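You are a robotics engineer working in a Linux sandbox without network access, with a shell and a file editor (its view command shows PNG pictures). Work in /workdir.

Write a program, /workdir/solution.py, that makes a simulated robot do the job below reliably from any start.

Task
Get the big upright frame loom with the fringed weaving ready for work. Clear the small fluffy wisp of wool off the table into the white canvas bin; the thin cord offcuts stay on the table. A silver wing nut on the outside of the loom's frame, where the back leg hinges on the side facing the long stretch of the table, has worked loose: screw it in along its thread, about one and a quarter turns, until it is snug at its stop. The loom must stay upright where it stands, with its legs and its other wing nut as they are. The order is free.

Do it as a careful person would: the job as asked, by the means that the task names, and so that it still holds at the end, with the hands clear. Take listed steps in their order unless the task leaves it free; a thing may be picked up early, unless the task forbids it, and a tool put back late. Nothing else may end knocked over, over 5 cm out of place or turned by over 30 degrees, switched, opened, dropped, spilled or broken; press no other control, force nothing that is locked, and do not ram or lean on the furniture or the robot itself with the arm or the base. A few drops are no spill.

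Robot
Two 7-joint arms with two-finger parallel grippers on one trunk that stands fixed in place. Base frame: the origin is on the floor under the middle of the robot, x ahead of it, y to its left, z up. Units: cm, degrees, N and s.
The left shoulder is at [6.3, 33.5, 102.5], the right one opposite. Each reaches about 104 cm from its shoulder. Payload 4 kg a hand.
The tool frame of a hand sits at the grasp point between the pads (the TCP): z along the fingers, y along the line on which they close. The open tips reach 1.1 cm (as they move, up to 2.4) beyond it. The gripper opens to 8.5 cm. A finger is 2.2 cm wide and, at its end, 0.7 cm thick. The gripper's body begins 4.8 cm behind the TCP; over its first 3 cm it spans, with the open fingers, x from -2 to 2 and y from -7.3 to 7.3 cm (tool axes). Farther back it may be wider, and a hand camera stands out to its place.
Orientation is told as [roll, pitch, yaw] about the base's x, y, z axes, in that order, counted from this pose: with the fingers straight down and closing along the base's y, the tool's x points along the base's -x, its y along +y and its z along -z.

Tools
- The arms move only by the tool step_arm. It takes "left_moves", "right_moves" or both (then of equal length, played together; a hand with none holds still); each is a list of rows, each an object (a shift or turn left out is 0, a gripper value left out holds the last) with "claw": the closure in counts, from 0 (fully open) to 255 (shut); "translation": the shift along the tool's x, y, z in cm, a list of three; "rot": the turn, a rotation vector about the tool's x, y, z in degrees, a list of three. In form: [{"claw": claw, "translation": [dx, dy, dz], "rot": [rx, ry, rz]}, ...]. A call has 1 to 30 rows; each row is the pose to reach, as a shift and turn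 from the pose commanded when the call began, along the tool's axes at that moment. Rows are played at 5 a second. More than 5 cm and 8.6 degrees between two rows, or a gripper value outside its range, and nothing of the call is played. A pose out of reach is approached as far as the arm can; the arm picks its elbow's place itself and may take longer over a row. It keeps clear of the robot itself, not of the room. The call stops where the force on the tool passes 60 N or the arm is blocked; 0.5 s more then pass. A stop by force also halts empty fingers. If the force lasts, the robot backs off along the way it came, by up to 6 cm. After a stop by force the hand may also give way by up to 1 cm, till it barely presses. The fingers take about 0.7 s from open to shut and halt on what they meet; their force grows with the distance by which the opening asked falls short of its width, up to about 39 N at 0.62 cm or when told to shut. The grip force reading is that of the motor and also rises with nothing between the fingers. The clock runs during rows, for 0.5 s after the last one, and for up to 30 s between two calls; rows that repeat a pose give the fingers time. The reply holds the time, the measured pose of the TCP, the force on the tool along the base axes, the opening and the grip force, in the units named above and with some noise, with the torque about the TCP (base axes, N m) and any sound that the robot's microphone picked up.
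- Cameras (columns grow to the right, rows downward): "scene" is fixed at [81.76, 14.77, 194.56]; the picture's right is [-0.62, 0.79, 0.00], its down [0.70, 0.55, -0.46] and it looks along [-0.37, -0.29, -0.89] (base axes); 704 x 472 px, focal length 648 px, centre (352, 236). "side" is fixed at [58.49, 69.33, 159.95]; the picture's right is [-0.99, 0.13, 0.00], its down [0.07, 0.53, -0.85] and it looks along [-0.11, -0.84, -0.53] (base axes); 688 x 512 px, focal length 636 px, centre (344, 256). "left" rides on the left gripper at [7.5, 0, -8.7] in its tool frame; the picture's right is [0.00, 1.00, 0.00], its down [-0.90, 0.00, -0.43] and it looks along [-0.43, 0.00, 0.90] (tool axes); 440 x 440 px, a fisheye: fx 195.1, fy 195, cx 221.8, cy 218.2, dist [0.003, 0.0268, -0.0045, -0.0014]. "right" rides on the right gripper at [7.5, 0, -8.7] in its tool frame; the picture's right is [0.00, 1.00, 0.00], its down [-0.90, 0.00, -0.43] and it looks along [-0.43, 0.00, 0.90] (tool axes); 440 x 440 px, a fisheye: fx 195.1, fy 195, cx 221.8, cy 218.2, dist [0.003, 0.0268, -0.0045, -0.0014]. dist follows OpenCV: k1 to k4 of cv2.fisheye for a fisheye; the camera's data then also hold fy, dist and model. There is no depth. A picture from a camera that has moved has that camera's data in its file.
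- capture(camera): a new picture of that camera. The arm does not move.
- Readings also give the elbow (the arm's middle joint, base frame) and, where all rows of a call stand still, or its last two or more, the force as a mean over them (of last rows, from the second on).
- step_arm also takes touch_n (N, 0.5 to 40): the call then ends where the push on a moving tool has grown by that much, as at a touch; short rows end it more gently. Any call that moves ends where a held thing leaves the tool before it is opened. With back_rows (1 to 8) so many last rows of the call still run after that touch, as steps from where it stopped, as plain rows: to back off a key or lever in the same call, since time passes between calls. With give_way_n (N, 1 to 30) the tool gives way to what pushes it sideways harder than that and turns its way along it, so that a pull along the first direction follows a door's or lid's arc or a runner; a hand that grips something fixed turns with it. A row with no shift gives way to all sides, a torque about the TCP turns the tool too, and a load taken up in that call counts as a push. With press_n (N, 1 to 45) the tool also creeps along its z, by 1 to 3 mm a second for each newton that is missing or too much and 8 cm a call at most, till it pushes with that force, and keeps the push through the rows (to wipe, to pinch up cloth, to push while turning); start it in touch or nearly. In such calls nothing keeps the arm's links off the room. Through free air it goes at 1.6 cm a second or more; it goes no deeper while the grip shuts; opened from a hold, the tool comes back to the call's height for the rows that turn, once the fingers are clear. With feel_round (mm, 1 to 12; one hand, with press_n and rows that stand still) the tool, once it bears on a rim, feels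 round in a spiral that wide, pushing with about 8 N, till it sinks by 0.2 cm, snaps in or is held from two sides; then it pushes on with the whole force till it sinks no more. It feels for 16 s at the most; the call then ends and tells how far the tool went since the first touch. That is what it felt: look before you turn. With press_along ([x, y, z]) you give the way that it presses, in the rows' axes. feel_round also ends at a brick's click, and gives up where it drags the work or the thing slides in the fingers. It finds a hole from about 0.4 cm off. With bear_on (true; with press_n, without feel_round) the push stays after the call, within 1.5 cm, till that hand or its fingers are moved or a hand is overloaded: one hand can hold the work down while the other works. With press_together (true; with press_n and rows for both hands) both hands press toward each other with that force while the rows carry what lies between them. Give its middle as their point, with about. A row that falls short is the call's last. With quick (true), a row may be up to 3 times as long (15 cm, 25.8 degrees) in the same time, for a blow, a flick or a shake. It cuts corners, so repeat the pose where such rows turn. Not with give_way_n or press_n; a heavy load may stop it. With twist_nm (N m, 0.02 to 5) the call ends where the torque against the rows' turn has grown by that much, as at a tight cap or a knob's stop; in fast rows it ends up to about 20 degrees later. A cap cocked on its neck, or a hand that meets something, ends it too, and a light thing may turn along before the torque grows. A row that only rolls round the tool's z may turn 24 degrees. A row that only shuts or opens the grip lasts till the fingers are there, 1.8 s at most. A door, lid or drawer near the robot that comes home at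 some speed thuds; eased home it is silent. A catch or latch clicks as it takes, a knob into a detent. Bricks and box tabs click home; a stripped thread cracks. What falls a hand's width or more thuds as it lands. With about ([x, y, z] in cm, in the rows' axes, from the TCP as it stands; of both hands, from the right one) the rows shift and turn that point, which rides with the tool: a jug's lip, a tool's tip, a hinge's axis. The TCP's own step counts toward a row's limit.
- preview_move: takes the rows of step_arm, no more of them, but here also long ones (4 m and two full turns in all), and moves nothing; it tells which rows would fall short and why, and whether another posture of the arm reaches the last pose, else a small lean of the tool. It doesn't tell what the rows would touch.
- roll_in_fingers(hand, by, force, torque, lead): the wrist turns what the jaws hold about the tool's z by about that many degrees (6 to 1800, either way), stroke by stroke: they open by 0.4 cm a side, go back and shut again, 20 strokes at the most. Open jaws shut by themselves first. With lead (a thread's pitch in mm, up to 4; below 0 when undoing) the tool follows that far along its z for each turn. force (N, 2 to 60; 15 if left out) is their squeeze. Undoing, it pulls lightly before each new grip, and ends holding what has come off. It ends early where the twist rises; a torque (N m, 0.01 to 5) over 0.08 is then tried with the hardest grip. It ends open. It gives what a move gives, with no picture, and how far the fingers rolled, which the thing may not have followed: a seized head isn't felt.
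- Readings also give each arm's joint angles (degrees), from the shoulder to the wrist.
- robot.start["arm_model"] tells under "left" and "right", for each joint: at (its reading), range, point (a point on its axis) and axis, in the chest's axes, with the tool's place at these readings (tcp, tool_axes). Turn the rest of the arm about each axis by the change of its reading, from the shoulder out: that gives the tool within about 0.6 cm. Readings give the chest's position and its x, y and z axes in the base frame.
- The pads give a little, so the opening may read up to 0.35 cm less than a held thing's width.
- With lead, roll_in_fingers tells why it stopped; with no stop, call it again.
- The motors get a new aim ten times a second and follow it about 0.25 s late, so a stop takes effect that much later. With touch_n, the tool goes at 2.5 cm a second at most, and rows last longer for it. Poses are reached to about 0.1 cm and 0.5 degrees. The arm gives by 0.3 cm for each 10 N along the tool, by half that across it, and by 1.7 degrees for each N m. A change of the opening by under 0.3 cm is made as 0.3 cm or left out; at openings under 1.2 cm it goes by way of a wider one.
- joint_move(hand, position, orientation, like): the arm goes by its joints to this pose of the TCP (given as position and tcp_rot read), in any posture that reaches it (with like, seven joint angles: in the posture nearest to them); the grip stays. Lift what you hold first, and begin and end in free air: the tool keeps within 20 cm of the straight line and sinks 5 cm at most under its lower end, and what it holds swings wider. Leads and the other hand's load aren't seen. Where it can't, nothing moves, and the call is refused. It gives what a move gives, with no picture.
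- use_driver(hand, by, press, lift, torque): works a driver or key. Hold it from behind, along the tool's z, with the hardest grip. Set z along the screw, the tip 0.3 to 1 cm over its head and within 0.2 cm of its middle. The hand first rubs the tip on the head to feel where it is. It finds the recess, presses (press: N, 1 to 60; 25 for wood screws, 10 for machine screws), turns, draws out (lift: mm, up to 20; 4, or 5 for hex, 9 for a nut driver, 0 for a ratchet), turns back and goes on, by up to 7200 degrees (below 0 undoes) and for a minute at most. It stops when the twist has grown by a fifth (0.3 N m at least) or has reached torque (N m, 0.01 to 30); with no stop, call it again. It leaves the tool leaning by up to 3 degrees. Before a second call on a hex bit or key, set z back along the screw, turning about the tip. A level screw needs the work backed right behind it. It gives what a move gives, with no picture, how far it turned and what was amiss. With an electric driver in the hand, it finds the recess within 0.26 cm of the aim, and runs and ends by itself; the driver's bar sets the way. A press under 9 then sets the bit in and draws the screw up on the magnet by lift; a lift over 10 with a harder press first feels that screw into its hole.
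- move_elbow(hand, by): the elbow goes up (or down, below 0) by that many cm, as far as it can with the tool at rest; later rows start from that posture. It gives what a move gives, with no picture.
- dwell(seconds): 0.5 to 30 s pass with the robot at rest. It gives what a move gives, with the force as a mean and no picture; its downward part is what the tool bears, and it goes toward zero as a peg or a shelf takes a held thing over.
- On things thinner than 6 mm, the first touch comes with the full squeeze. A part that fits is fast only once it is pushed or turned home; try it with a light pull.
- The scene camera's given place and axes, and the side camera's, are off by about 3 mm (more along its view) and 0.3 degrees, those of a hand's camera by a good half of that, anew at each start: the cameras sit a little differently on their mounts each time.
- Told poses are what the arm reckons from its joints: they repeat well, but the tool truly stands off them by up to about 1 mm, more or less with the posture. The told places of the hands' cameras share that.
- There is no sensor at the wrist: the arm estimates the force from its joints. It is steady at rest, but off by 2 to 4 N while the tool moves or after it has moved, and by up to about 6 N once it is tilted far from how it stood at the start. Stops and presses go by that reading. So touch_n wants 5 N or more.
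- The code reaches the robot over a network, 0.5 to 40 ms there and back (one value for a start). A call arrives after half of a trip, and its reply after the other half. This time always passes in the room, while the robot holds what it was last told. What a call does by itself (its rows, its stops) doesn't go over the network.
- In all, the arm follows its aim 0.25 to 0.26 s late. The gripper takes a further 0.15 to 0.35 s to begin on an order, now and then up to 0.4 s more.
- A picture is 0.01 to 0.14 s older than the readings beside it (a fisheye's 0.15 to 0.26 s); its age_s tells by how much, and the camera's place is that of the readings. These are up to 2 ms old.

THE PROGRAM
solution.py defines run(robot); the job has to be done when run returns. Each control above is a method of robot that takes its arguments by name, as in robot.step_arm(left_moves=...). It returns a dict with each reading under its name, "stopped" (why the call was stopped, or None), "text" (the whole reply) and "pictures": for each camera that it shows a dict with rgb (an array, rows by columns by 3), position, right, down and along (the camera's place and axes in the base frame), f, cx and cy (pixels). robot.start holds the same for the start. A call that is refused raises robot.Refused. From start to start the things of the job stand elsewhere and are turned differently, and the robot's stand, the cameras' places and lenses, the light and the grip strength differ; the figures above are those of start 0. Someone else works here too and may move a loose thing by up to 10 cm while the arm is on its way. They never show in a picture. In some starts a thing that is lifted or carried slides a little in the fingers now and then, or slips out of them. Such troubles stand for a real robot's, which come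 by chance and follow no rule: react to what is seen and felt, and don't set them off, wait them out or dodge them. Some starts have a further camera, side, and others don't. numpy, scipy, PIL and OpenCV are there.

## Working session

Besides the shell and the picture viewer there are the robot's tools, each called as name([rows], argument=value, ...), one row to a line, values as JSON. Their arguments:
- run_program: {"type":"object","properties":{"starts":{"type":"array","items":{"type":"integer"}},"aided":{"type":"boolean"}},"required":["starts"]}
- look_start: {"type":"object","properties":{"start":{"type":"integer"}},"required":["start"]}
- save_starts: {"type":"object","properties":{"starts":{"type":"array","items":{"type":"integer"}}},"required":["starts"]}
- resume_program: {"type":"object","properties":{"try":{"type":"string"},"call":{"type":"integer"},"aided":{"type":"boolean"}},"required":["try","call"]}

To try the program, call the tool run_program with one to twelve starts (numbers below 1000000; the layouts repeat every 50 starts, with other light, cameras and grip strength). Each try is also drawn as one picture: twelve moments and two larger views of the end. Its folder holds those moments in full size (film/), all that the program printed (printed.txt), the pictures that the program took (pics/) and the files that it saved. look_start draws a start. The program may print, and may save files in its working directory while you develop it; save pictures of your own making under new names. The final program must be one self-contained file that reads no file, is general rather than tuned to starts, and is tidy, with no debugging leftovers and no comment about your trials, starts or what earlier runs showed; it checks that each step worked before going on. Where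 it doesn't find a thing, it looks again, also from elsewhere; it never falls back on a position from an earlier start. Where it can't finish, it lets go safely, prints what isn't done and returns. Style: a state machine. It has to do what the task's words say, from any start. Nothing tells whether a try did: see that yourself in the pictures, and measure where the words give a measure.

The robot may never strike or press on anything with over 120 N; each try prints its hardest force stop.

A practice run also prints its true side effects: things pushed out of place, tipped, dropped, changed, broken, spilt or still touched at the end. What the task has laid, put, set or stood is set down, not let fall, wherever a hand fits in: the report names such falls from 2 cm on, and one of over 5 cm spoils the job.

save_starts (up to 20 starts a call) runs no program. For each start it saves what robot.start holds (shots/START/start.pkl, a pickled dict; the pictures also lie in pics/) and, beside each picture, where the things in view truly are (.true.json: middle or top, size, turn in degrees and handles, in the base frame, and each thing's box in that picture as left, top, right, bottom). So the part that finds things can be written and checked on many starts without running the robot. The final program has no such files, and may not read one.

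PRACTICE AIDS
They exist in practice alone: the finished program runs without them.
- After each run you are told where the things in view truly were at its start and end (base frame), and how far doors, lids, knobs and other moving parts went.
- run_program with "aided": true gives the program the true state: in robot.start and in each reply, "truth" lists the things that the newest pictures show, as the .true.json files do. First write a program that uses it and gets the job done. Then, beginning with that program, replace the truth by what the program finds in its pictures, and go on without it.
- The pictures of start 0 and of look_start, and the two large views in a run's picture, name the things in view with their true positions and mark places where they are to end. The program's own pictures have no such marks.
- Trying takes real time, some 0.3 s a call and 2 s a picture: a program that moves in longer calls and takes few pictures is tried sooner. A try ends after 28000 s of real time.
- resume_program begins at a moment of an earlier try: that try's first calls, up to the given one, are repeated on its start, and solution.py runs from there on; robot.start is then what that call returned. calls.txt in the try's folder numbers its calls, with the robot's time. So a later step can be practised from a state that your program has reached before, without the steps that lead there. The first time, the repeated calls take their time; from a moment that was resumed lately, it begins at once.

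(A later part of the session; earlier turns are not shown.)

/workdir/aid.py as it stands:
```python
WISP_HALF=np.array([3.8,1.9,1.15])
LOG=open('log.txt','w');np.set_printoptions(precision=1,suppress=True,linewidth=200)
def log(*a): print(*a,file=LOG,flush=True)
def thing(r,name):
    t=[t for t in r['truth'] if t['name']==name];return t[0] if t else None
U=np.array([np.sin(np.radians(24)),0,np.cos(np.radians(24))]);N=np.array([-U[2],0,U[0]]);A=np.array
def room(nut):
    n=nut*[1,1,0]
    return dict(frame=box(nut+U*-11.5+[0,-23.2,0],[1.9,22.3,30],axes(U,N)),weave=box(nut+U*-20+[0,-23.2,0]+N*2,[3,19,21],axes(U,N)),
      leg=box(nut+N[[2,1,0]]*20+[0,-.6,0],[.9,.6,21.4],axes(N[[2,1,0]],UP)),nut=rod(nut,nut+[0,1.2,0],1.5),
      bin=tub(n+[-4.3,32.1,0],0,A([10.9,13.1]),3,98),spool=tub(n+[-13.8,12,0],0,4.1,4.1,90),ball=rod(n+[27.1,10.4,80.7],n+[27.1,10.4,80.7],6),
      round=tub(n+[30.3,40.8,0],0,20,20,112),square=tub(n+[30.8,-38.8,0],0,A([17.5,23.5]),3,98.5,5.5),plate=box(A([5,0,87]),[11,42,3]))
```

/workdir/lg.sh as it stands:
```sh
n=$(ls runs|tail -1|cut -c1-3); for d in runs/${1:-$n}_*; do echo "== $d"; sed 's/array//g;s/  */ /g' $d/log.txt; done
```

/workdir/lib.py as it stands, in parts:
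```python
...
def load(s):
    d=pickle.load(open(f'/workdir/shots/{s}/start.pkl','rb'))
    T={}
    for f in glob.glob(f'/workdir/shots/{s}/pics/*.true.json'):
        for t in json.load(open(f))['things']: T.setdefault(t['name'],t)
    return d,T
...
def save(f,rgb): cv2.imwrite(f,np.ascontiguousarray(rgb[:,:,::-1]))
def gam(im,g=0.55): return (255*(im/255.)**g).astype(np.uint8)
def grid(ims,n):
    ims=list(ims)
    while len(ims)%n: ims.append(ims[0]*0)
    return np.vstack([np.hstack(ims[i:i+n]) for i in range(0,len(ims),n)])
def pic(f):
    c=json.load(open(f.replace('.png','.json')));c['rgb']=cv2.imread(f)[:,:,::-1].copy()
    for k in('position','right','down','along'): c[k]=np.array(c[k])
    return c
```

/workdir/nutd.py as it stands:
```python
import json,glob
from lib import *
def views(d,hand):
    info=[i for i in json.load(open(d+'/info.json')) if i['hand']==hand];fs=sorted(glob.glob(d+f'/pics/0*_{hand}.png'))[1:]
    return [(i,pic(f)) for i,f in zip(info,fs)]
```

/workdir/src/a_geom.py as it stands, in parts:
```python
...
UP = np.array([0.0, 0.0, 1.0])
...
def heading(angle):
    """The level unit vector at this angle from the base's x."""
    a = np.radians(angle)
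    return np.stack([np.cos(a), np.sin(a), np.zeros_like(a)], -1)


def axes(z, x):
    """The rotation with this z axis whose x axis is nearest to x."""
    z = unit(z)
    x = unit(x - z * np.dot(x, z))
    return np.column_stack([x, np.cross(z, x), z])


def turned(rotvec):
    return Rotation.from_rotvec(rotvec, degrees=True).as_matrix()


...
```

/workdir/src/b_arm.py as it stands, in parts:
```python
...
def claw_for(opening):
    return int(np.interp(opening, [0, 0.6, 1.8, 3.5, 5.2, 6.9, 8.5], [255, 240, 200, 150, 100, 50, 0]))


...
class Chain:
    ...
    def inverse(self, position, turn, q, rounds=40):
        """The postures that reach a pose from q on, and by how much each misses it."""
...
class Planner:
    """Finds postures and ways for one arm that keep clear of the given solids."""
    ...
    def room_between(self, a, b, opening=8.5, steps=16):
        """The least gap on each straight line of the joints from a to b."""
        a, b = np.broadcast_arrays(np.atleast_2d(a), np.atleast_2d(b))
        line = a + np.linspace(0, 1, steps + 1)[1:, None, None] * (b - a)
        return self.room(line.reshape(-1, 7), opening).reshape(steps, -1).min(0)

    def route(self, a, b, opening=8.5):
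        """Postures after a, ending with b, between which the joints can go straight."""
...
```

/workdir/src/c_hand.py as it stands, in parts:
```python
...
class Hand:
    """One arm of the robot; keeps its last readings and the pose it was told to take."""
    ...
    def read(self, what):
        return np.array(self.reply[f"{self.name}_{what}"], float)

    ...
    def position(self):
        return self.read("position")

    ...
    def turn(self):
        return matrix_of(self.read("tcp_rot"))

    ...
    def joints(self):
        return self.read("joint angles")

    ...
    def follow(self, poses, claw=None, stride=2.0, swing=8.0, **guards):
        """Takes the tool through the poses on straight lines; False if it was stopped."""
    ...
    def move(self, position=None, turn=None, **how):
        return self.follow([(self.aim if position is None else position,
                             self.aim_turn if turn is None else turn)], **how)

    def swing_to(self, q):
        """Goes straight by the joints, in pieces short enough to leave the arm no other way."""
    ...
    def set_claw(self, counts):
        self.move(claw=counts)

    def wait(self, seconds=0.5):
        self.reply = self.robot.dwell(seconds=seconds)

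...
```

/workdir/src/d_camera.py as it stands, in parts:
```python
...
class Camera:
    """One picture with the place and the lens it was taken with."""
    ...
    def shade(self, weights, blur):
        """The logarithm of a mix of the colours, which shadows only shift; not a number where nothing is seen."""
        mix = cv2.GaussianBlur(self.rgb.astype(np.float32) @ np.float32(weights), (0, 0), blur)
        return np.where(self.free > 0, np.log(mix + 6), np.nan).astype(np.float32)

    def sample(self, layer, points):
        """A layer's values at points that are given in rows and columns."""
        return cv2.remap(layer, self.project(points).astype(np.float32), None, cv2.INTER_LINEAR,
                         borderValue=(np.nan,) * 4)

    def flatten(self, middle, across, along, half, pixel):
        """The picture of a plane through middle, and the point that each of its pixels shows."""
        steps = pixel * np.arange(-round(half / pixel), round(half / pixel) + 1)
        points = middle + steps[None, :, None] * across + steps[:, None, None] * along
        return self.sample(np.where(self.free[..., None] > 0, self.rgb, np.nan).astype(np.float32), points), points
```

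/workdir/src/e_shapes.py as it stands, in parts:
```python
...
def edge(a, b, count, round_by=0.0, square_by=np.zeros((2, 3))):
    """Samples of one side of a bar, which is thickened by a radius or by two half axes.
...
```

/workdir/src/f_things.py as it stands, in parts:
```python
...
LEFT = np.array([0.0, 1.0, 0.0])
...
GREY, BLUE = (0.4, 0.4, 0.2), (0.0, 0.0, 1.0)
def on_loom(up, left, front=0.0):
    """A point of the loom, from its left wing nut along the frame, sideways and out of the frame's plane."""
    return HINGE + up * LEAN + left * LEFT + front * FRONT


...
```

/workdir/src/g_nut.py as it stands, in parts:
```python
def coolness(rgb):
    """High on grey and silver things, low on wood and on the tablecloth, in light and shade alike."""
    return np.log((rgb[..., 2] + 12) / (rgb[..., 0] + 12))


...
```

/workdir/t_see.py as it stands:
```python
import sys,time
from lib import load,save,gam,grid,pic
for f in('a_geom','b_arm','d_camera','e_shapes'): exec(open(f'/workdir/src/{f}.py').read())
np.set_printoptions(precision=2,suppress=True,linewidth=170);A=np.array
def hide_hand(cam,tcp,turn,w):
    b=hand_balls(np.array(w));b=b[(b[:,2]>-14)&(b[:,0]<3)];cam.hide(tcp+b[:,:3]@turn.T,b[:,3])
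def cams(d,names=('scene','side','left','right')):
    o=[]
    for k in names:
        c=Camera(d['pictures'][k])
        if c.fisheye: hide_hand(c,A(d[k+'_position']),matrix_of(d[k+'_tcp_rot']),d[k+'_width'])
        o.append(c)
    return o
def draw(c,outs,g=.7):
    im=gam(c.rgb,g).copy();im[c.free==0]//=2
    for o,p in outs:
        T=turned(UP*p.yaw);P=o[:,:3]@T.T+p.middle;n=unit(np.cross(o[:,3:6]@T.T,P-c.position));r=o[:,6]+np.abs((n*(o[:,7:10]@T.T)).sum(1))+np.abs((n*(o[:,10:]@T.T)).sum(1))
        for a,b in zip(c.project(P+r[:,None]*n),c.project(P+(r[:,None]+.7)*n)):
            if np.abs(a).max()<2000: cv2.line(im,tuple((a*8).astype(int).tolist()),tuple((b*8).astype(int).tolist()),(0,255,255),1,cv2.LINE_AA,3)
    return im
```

View /tmp/a.png

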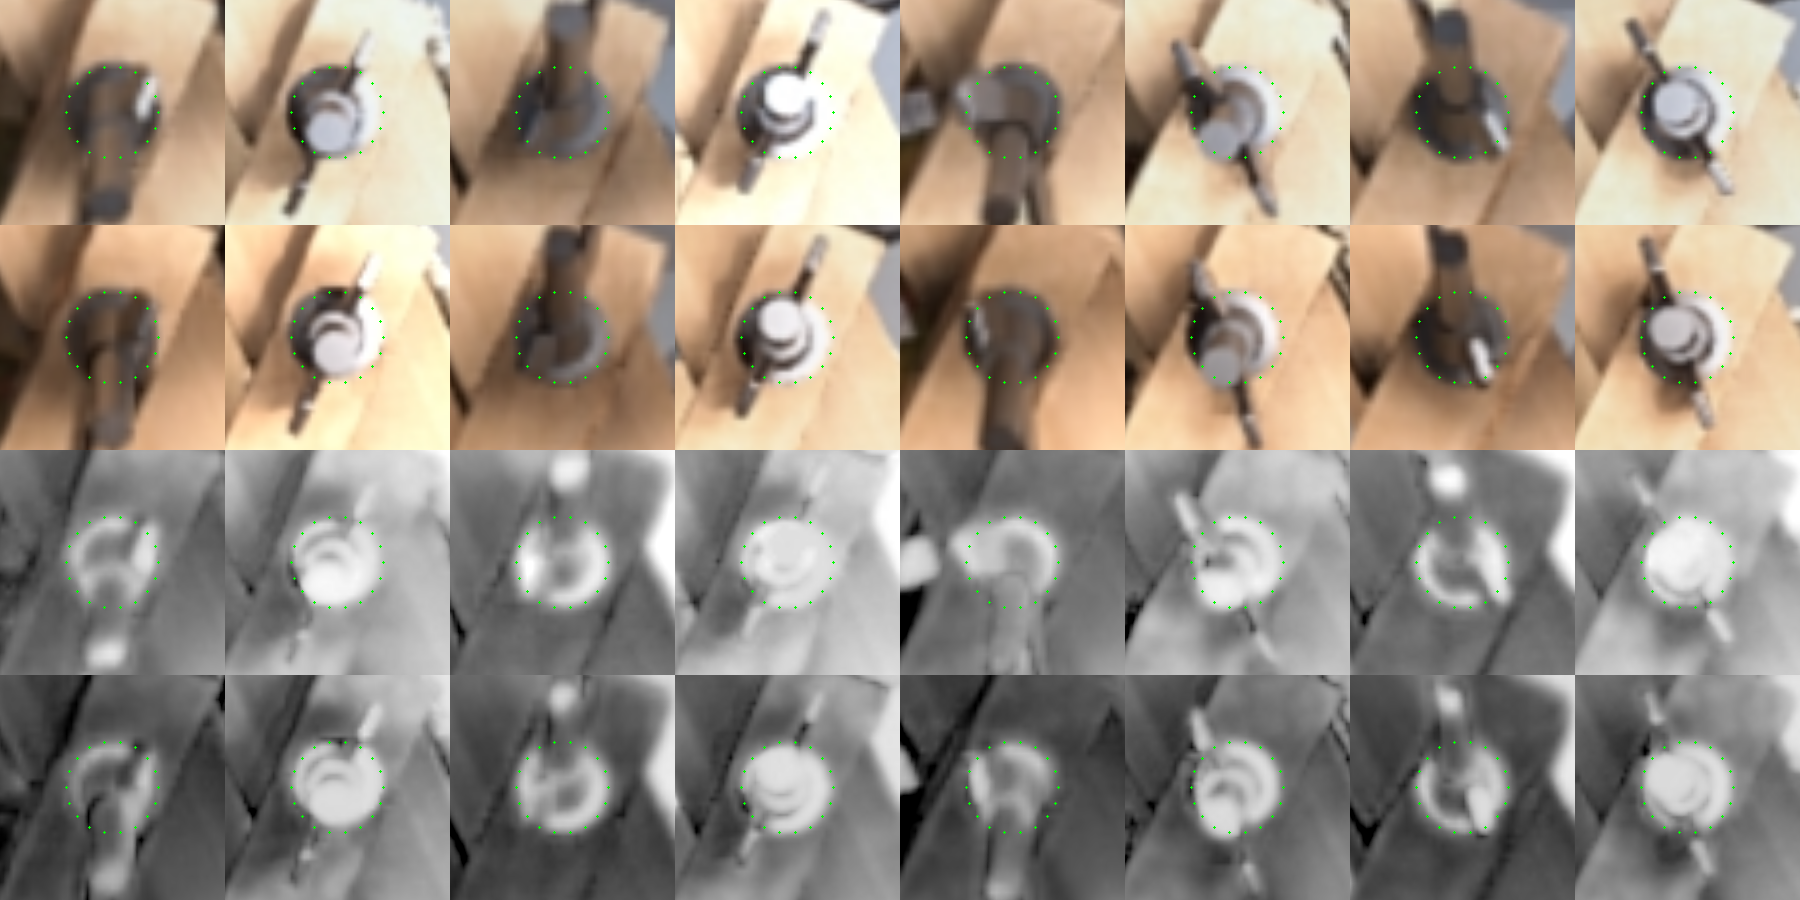

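```bash
cd /workdir; cat > /tmp/e.py <<'E'
def run(robot):
    r=robot.start;nut=A(thing(r,'left wing nut')['pivot']);n=nut*[1,1,0];S=room(nut)
    H=Hand(robot,'right');Y=A([0,1.,0]);u=10 if nut[0]<53 else 14.6
    import json;info=[]
    def shot(h,tag):
        h.wait();c=robot.capture(camera=h.name);t=thing(c,'left wing nut')
        info.append(dict(tag=tag,hand=h.name,tcp=h.position.tolist(),turn=h.turn.tolist(),w=h.opening,q=h.joints.tolist(),nut=t));json.dump(info,open('info.json','w'))
    pr=Planner(H.chain,list(S.values()))
    R=axes(-N,U);b=nut+U*u+[0,-44.2,0]+N*1.8
    q,e=H.chain.inverse(b+N*10,R,A([[-12,0.5,61,99,-68,71,92.]]));log('right',u,q,e,pr.room(q),pr.room_between(H.joints,q[0]))
    for x in pr.route(H.joints,q[0]): H.swing_to(x)
    shot(H,'up');H.follow([(H.aim,R@turned(-90*UP)),(H.aim,R@turned(-180*UP))]);shot(H,'down');H.follow([(H.aim,R@turned(-90*UP)),(H.aim,R)])
    for w in (2.5,2.9,3.3,3.7,4.1,4.5):
        H.move(b+N*6,claw=claw_for(w));H.set_claw(claw_for(w));H.move(b+N*.7,stride=.5);H.wait();c=robot.capture(camera='scene');t=thing(c,'left loom leg');k=thing(c,'left wing nut')
        log(w,H.opening,H.position-b,H.read('wrist_force'),t['now'],A(k['pivot'])-nut)
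        if t['now']>49.5: break
    H.move(b+N*8)
E
cat src/a_geom.py src/b_arm.py src/c_hand.py src/d_camera.py aid.py /tmp/e.py > solution.py
```

```text
(no output)
```

run_program(starts=[51,4], aided=true)

```text
start 51: the program crashed; ended at 27 s after 16 calls; force stops 0; side effects: none; picture: runs/019_start51/film.png
truly, at the start (base frame, cm): wisp of wool middle [71.4, -27.3, 76.1], turned 49.0 degrees; left wing nut middle [51.4, -18.8, 112.8], turned to 450.0 degrees (shut 0.0, open 450.0); chunky yarn ball middle [47.2, 5.2, 91.8], turned -90.0 degrees; frame loom middle [46.8, -42.5, 102.8], turned -90.0 degrees; left loom leg middle [59.0, -19.9, 95.0], turned to 48.0 degrees (shut 0.0, open 80.0); canvas storage bin middle [47.1, 12.8, 86.5], turned -90.0 degrees; coil of white roving middle [46.6, 9.8, 82.5], turned -90.0 degrees; cotton fringe cord middle [32.2, -28.1, 80.8]; cotton warp spool middle [37.6, -7.3, 82.5], turned -90.0 degrees; cotton fringe cord middle [32.3, -29.0, 81.0]; cotton fringe cord middle [32.0, -26.3, 80.3]; cotton fringe cord middle [31.8, -24.3, 79.8]; cotton fringe cord middle [32.1, -31.1, 80.9]
truly, at the end (base frame, cm): wisp of wool middle [71.4, -27.3, 76.1], turned 49.0 degrees; left wing nut middle [51.4, -18.8, 112.8], turned to 450.0 degrees (shut 0.0, open 450.0); right loom leg middle [59.0, -65.2, 95.0], turned to 48.0 degrees (shut 0.0, open 80.0); frame loom middle [46.8, -42.5, 102.8], turned -90.0 degrees; chunky yarn ball middle [47.2, 5.2, 91.8], turned -90.0 degrees; canvas storage bin middle [47.1, 12.8, 86.5], turned -90.0 degrees; coil of white roving middle [46.6, 9.8, 82.5], turned -90.0 degrees; fine thread spool middle [50.5, -73.7, 80.1], turned -90.0 degrees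; cotton warp spool middle [37.6, -7.3, 82.5], turned -90.0 degrees
truly, parts that move: left wing nut turns from 0 (shut) to 450 (open) degrees: 450 at the start, 450 to 450 on the way, 450 at the end; left loom leg turns from 0 (shut) to 80 (open) degrees: 48 at the start, 48 to 48 on the way, 48 at the end; right loom leg turns from 0 (shut) to 80 (open) degrees: 48 at the start, 48 to 48 on the way, 48 at the end; right wing nut turns from 0 (shut) to 450 (open) degrees: 120 at the start, 120 to 120 on the way, 120 at the end
Traceback (most recent call last):
  File "solution.py", line 514, in run
    log(w,H.opening,H.position-b,H.read('wrist_force'),t['now'],A(k['pivot'])-nut)
                                                       ~^^^^^^^
TypeError: 'NoneType' object is not subscriptable

start 4: the program crashed; ended at 32 s after 16 calls; force stops 0; side effects: none; picture: runs/019_start4/film.png
truly, at the start (base frame, cm): wisp of wool middle [88.7, -17.7, 76.1], turned 100.0 degrees; left wing nut middle [61.4, -13.8, 112.8], turned to 450.0 degrees (shut 0.0, open 450.0); chunky yarn ball middle [57.2, 10.2, 91.8], turned -90.0 degrees; frame loom middle [56.8, -37.5, 102.8], turned -90.0 degrees
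truly, at the end (base frame, cm): wisp of wool middle [88.7, -17.7, 76.1], turned 100.0 degrees; left wing nut middle [61.4, -13.8, 112.8], turned to 450.0 degrees (shut 0.0, open 450.0); right loom leg middle [69.0, -60.2, 95.0], turned to 48.0 degrees (shut 0.0, open 80.0); frame loom middle [56.8, -37.5, 102.8], turned -90.0 degrees; chunky yarn ball middle [57.2, 10.2, 91.8], turned -90.0 degrees
truly, parts that move: left wing nut turns from 0 (shut) to 450 (open) degrees: 450 at the start, 450 to 450 on the way, 450 at the end; left loom leg turns from 0 (shut) to 80 (open) degrees: 48 at the start, 48 to 48 on the way, 48 at the end; right loom leg turns from 0 (shut) to 80 (open) degrees: 48 at the start, 48 to 48 on the way, 48 at the end; right wing nut turns from 0 (shut) to 450 (open) degrees: 120 at the start, 120 to 120 on the way, 120 at the end
Traceback (most recent call last):
  File "solution.py", line 514, in run
    log(w,H.opening,H.position-b,H.read('wrist_force'),t['now'],A(k['pivot'])-nut)
                                                       ~^^^^^^^
TypeError: 'NoneType' object is not subscriptable
```

```bash
cd /workdir; bash lg.sh
```

```text
== runs/019_start4
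right 14.6 [[ -1.2 3.2 51.7 89.7 -64.4 55.8 74.7]] [0.] [8.7] [3.7]
== runs/019_start51
right 10 [[-12. 0.5 61. 99.4 -68.3 70.7 92.2]] [0.] [8.7] [1.4]
```

```bash
cd /workdir; sed -i "s/c=robot.capture(camera='scene');t=thing(c,'left loom leg');k=thing(c,'left wing nut')/c=robot.capture(camera='right');t=thing(c,'left loom leg') or thing(c,'right loom leg');k=thing(c,'left wing nut')/; s/A(k\['pivot'\])-nut)/k and A(k['pivot'])-nut)/" /tmp/e.py; cat src/a_geom.py src/b_arm.py src/c_hand.py src/d_camera.py aid.py /tmp/e.py > solution.py
```

```text
(no output)
```

run_program(starts=[51,4], aided=true)

```text
start 51: the program ran to its end; ended at 44 s after 32 calls; force stops 0; side effects: none; picture: runs/020_start51/film.png
truly, at the start (base frame, cm): wisp of wool middle [71.4, -27.3, 76.1], turned 49.0 degrees; left wing nut middle [51.4, -18.8, 112.8], turned to 450.0 degrees (shut 0.0, open 450.0); chunky yarn ball middle [47.2, 5.2, 91.8], turned -90.0 degrees; frame loom middle [46.8, -42.5, 102.8], turned -90.0 degrees; left loom leg middle [59.0, -19.9, 95.0], turned to 48.0 degrees (shut 0.0, open 80.0); canvas storage bin middle [47.1, 12.8, 86.5], turned -90.0 degrees; coil of white roving middle [46.6, 9.8, 82.5], turned -90.0 degrees; cotton fringe cord middle [32.2, -28.1, 80.8]; cotton warp spool middle [37.6, -7.3, 82.5], turned -90.0 degrees; cotton fringe cord middle [32.3, -29.0, 81.0]; cotton fringe cord middle [32.0, -26.3, 80.3]; cotton fringe cord middle [31.8, -24.3, 79.8]; cotton fringe cord middle [32.1, -31.1, 80.9]
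truly, at the end (base frame, cm): wisp of wool middle [71.4, -27.3, 76.1], turned 49.0 degrees; left wing nut middle [52.6, -18.7, 112.2], turned to 450.0 degrees (shut 0.0, open 450.0); right wing nut middle [52.6, -66.2, 112.2], turned to 120.0 degrees (shut 0.0, open 450.0); frame loom middle [47.6, -42.4, 102.4], turned -90.0 degrees; chunky yarn ball middle [47.2, 5.2, 91.8], turned -90.0 degrees; right loom leg middle [60.9, -65.1, 94.7], turned to 52.2 degrees (shut 0.0, open 80.0); canvas storage bin middle [47.1, 12.8, 86.5], turned -90.0 degrees; coil of white roving middle [46.6, 9.8, 82.5], turned -90.0 degrees; cotton warp spool middle [37.6, -7.3, 82.5], turned -90.0 degrees
truly, parts that move: left wing nut turns from 0 (shut) to 450 (open) degrees: 450 at the start, 450 to 450 on the way, 450 at the end; left loom leg turns from 0 (shut) to 80 (open) degrees: 48 at the start, 48 to 48 on the way, 48 at the end; right loom leg turns from 0 (shut) to 80 (open) degrees: 48 at the start, 48 to 52.2 on the way, 52.2 at the end; right wing nut turns from 0 (shut) to 450 (open) degrees: 120 at the start, 120 to 120 on the way, 120 at the end

start 4: the program ran to its end; ended at 50 s after 32 calls; force stops 0; side effects: none; picture: runs/020_start4/film.png
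truly, at the start (base frame, cm): wisp of wool middle [88.7, -17.7, 76.1], turned 100.0 degrees; left wing nut middle [61.4, -13.8, 112.8], turned to 450.0 degrees (shut 0.0, open 450.0); chunky yarn ball middle [57.2, 10.2, 91.8], turned -90.0 degrees; frame loom middle [56.8, -37.5, 102.8], turned -90.0 degrees
truly, at the end (base frame, cm): wisp of wool middle [88.7, -17.7, 76.1], turned 100.0 degrees; left wing nut middle [62.6, -13.7, 112.1], turned to 450.0 degrees (shut 0.0, open 450.0); right wing nut middle [62.5, -61.2, 112.1], turned to 120.0 degrees (shut 0.0, open 450.0); frame loom middle [57.5, -37.4, 102.3], turned -90.0 degrees; right loom leg middle [70.9, -60.1, 94.6], turned to 52.5 degrees (shut 0.0, open 80.0); chunky yarn ball middle [57.2, 10.2, 91.8], turned -90.0 degrees
truly, parts that move: left wing nut turns from 0 (shut) to 450 (open) degrees: 450 at the start, 450 to 450 on the way, 450 at the end; left loom leg turns from 0 (shut) to 80 (open) degrees: 48 at the start, 48 to 48 on the way, 48 at the end; right loom leg turns from 0 (shut) to 80 (open) degrees: 48 at the start, 47.9 to 52.5 on the way, 52.5 at the end; right wing nut turns from 0 (shut) to 450 (open) degrees: 120 at the start, 120 to 120 on the way, 120 at the end
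```

```bash
cd /workdir; bash lg.sh
```

```text
== runs/020_start4
right 14.6 [[ -1.2 3.2 51.7 89.7 -64.4 55.8 74.7]] [0.] [8.7] [3.7]
2.5 2.57 [-0.7 0. 0.3] [ 3.7 0.2 -2.2] 48.0 [0. 0. 0.]
2.9 2.9 [-0.6 -0.1 0.3] [ 2.3 -3.3 -0.9] 48.0 [-0.1 0. 0. ]
3.3 3.27 [-0.7 -0.2 0.3] [ 1.9 -1.1 -1.3] 48.0 [-0.1 0.1 0. ]
3.7 3.7 [-0.6 0.1 0.3] [ 3.5 0.2 -2.5] 52.5 [ 1.2 0.1 -0.7]
== runs/020_start51
right 10 [[-12. 0.5 61. 99.4 -68.3 70.7 92.2]] [0.] [8.7] [1.4]
2.5 2.52 [-0.7 -0. 0.3] [-3.6 -3.2 -1.1] 48.0 [0. 0. 0.]
2.9 2.92 [-0.6 -0. 0.3] [-3.2 -0.1 0.2] 48.0 [0. 0. 0.]
3.3 3.29 [-0.7 -0.1 0.4] [-5.5 -4.6 -0.2] 48.0 [0. 0. 0.]
3.7 3.66 [-0.7 0. 0.3] [-3.5 -1.7 0.4] 52.2 [ 1.2 0.1 -0.6]
```

```bash
cd /workdir; cat >> src/f_things.py <<'E'
HOLD = on_loom(10, -44.2, 1.8)
FAR_BAR = np.vstack([
    bar(on_loom(4, -44.2, 1.8), on_loom(16, -44.2, 1.8), 12, round_by=1.0),
    edge(on_loom(18.5, -45.4, 1.9), on_loom(18.5, -42, 1.9), 5),
    edge(on_loom(17, -42, 1.9), on_loom(17, -42.9, 1.9), 3)]) - np.r_[HOLD[:2], [0] * 11]
E
cat > /tmp/q.py <<'E'
import sys;sys.path.insert(0,'/workdir')
from t_see import *
from nutd import views
import glob
exec(open('src/f_things.py').read())
ims=[]
for d in sorted(glob.glob('runs/0[12][890]_*')):
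    if '010' in d: continue
    V=views(d,'right')[:2];piv=A(views(d,'right')[0][0]['nut']['pivot'])*[1,1,0];b=piv+HOLD;o=d
    for i,c in V:
        cam=Camera(c);hide_hand(cam,A(i['tcp']),A(i['turn']),i['w']);R=np.arange
        p=fit([cam],FAR_BAR,GREY,b[0]+R(-3,3.1,.3),b[1]+R(-2,2,.1),A([0.]),.2);o+=' %s %s m%.2f'%(i['tag'],(p.middle-b)[:2],p.match)
        ims.append(cv2.resize(draw(cam,[(FAR_BAR,p)],1)[80:400,120:320],None,fx=1.5,fy=1.5))
    print(o)
save('/tmp/a.png',grid(ims[-8:-4]+ims[:2],6))
E
python3 /tmp/q.py
```

```text
runs/018_start1 bar12 [-1.48 -0.07] m0.71 bar5 [ 1.19 -0.15] m0.72
runs/018_start24 bar12 [1.13 0.07] m0.69 bar5 [1.2  0.03] m0.74
runs/018_start55 bar12 [-1.68  0.12] m0.71 bar5 [1.08 0.09] m0.73
runs/019_start4 up [ 0.39 -0.07] m0.74 down [1.62 0.05] m0.63
runs/019_start51 up [ 0.63 -0.09] m0.71 down [1.51 0.13] m0.68
runs/020_start4 up [-2.58 -0.07] m0.77 down [1.59 0.01] m0.61
runs/020_start51 up [ 0.73 -0.11] m0.72 down [1.71 0.13] m0.68
```

View /tmp/a.png

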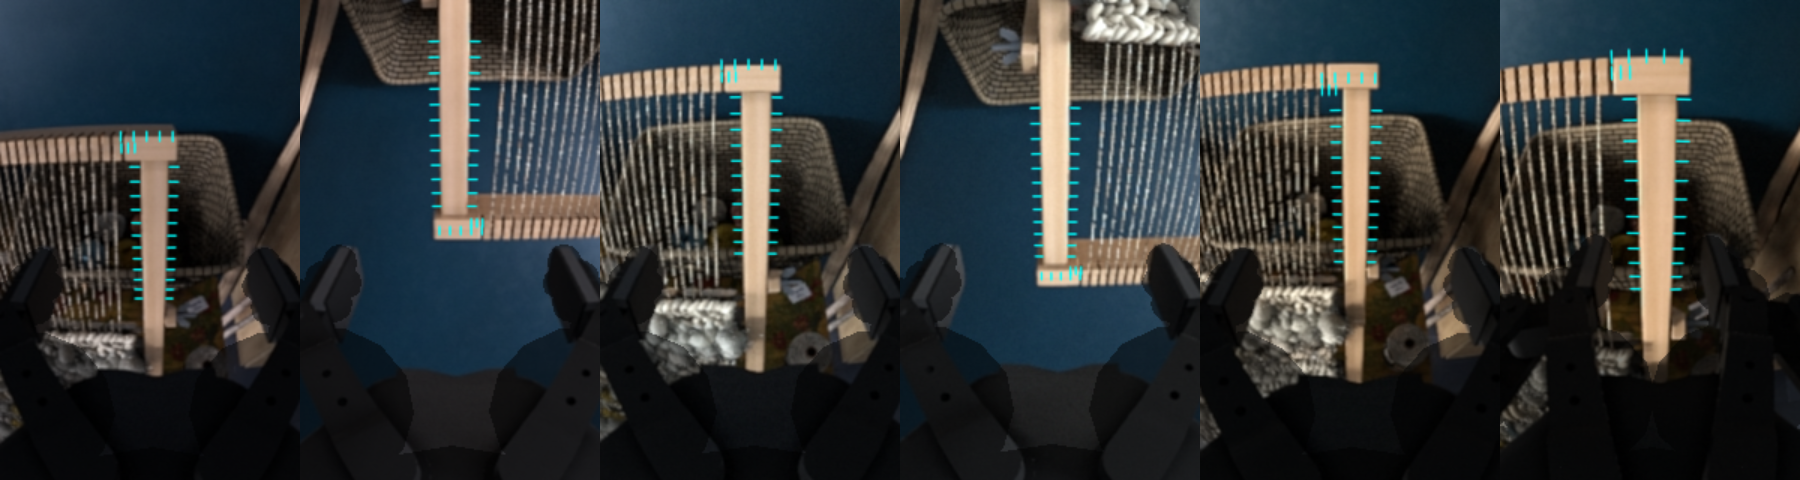

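```bash
cd /workdir; cat > /tmp/q.py <<'E'
import sys;sys.path.insert(0,'/workdir')
from t_see import *
from nutd import views
import glob
exec(open('src/f_things.py').read())
D=[]
for d in sorted(glob.glob('runs/0[12][890]_*')):
    if '010' in d: continue
    V=views(d,'right')[:2];piv=A(views(d,'right')[0][0]['nut']['pivot'])*[1,1,0];b=piv+HOLD
    for i,c in V:
        cam=Camera(c);hide_hand(cam,A(i['tcp']),A(i['turn']),i['w']);D.append((d,i['tag'],cam,b))
# profile of the cap along the bar's centre line and beside it, front plane
for d,tag,cam,b in D[6:10]:
    u=np.arange(15.5,20.5,.1);L=cam.shade(GREY,.5)
    for y in(-45.6,):
        v=cam.sample(L,(b-HOLD+on_loom(u[:,None],y,2.0))[None])[0];g=np.gradient(v);print(d,tag,'rise',u[g.argmax()].round(1),'fall',u[g.argmin()].round(1),cam.position-b)
def make(top,front): return np.vstack([bar(on_loom(4, -44.2, 1.8), on_loom(16, -44.2, 1.8), 12, round_by=1.0),edge(on_loom(top,-42.4,front),on_loom(top,-45.6,front),8)])-np.r_[HOLD[:2],[0]*11]
R=np.arange
for top,front in((18.7,2.0),(18.9,2.0),(18.9,2.2),(19,2.2)):
    o='%s %s:'%(top,front)
    for d,tag,cam,b in D:
        p=fit([cam],make(top,front),GREY,b[0]+R(-3,3.1,.3),b[1]+R(-2,2,.1),A([0.]),.2);o+=' %s %.1f'%(tag[:1],(p.middle-b)[0])
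    print(o,p.match)
E
python3 /tmp/q.py
```

```text
runs/019_start4 up rise 16.7 fall 18.4 [-12.13  -0.02  18.77]
runs/019_start4 down rise 16.9 fall 18.6 [-18.28  -0.02   5.03]
runs/019_start51 up rise 16.6 fall 18.4 [-14.06   0.08  14.56]
runs/019_start51 down rise 16.8 fall 18.5 [-20.16   0.02   0.81]
18.7 2.0: b -0.2 b -0.5 b -0.3 b -0.4 b -0.4 b -0.7 u -0.4 d 0.4 u -0.9 d 0.4 u -0.5 d 0.5 u -0.8 d 0.3 0.946430504322052
18.9 2.0: b -0.9 b -0.8 b -0.8 b -0.8 b -1.1 b -1.2 u -0.8 d 1.1 u -1.3 d 0.7 u -0.8 d 1.4 u -1.4 d 0.8 0.9476207494735718
18.9 2.2: b -0.9 b -0.8 b -0.9 b -0.9 b -1.2 b -1.2 u -0.7 d 1.8 u -1.3 d 1.2 u -0.7 d 1.8 u -1.4 d 1.1 0.9432203769683838
19 2.2: b -1.2 b -1.2 b -1.1 b -1.1 b -1.5 b -1.5 u -0.9 d 2.4 u -1.6 d 1.3 u -0.9 d 2.1 u -1.6 d 1.4 0.9404492378234863
```

```bash
cd /workdir; python3 - <<'E'
s=open('src/f_things.py').read()
s=s[:s.index('FAR_BAR = ')]+'''FAR_BAR = np.vstack([bar(on_loom(4, -44.2, 1.8), on_loom(16, -44.2, 1.8), 12, round_by=1.0),
                     edge(on_loom(18.55, -42.4, 2), on_loom(18.55, -45.6, 2), 8)]) - np.r_[HOLD[:2], [0] * 11]
'''
open('src/f_things.py','w').write(s)
E
cat > /tmp/q.py <<'E'
import sys;sys.path.insert(0,'/workdir')
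from t_see import *
import glob
for f in('f_things','g_nut'): exec(open(f'src/{f}.py').read())
ims=[];ks=[]
L=[(Camera(load(s)[0]['pictures']['scene']),load(s)[1]['wisp of wool']) for s in (0,3,6,9,13,20,24,29,31,35,39,12)]
for d,s in(('017_start22',22),('017_start23',23),('017_start5',5),('017_start19',19),('014_start0',0),('016_start13',13)):
    fs=sorted(glob.glob(f'runs/{d}/pics/0*_right.png'));L.append((Camera(pic(fs[1])),load(s)[1]['wisp of wool']))
for cam,w in L:
    rgb,P=cam.flatten(A(w['centre']),-LEFT,A([-1.,0,0]),10,.1);rgb=np.nan_to_num(rgb);k=np.clip((coolness(rgb)+1.2)/1.4*255,0,255).astype(np.uint8)
    im=gam(rgb.astype(np.uint8),.6).copy();e=(heading(np.arange(0,360,20))*[3.8,1.9,0])@turned(UP*w['yaw']).T
    for p in e: cv2.circle(im,(int(100.5-p[1]*10),int(100.5-p[0]*10)),1,(0,255,255),-1)
    ims.append(im);ks.append(cv2.merge([k]*3))
save('/tmp/a.png',grid(ims[:9]+ks[:9]+ims[9:]+ks[9:],9))
E
python3 /tmp/q.py
```

```text
Traceback (most recent call last):
  File "/tmp/q.py", line 8, in <module>
    fs=sorted(glob.glob(f'runs/{d}/pics/0*_right.png'));L.append((Camera(pic(fs[1])),load(s)[1]['wisp of wool']))
                                                                             ~~^^^
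IndexError: list index out of range
```

View /tmp/a.png

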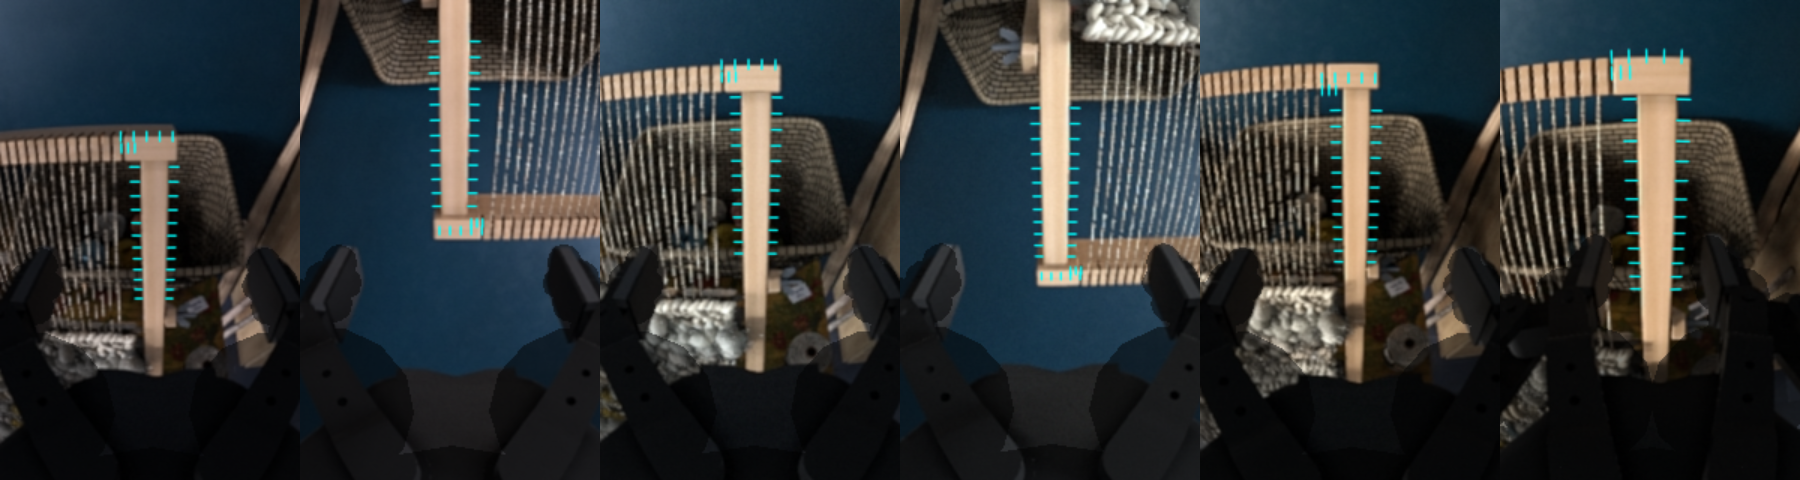

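```bash
cd /workdir; sed -i "s/('016_start13',13)/('014_start22',22)/" /tmp/q.py; python3 /tmp/q.py
```

```text
(no output)
```

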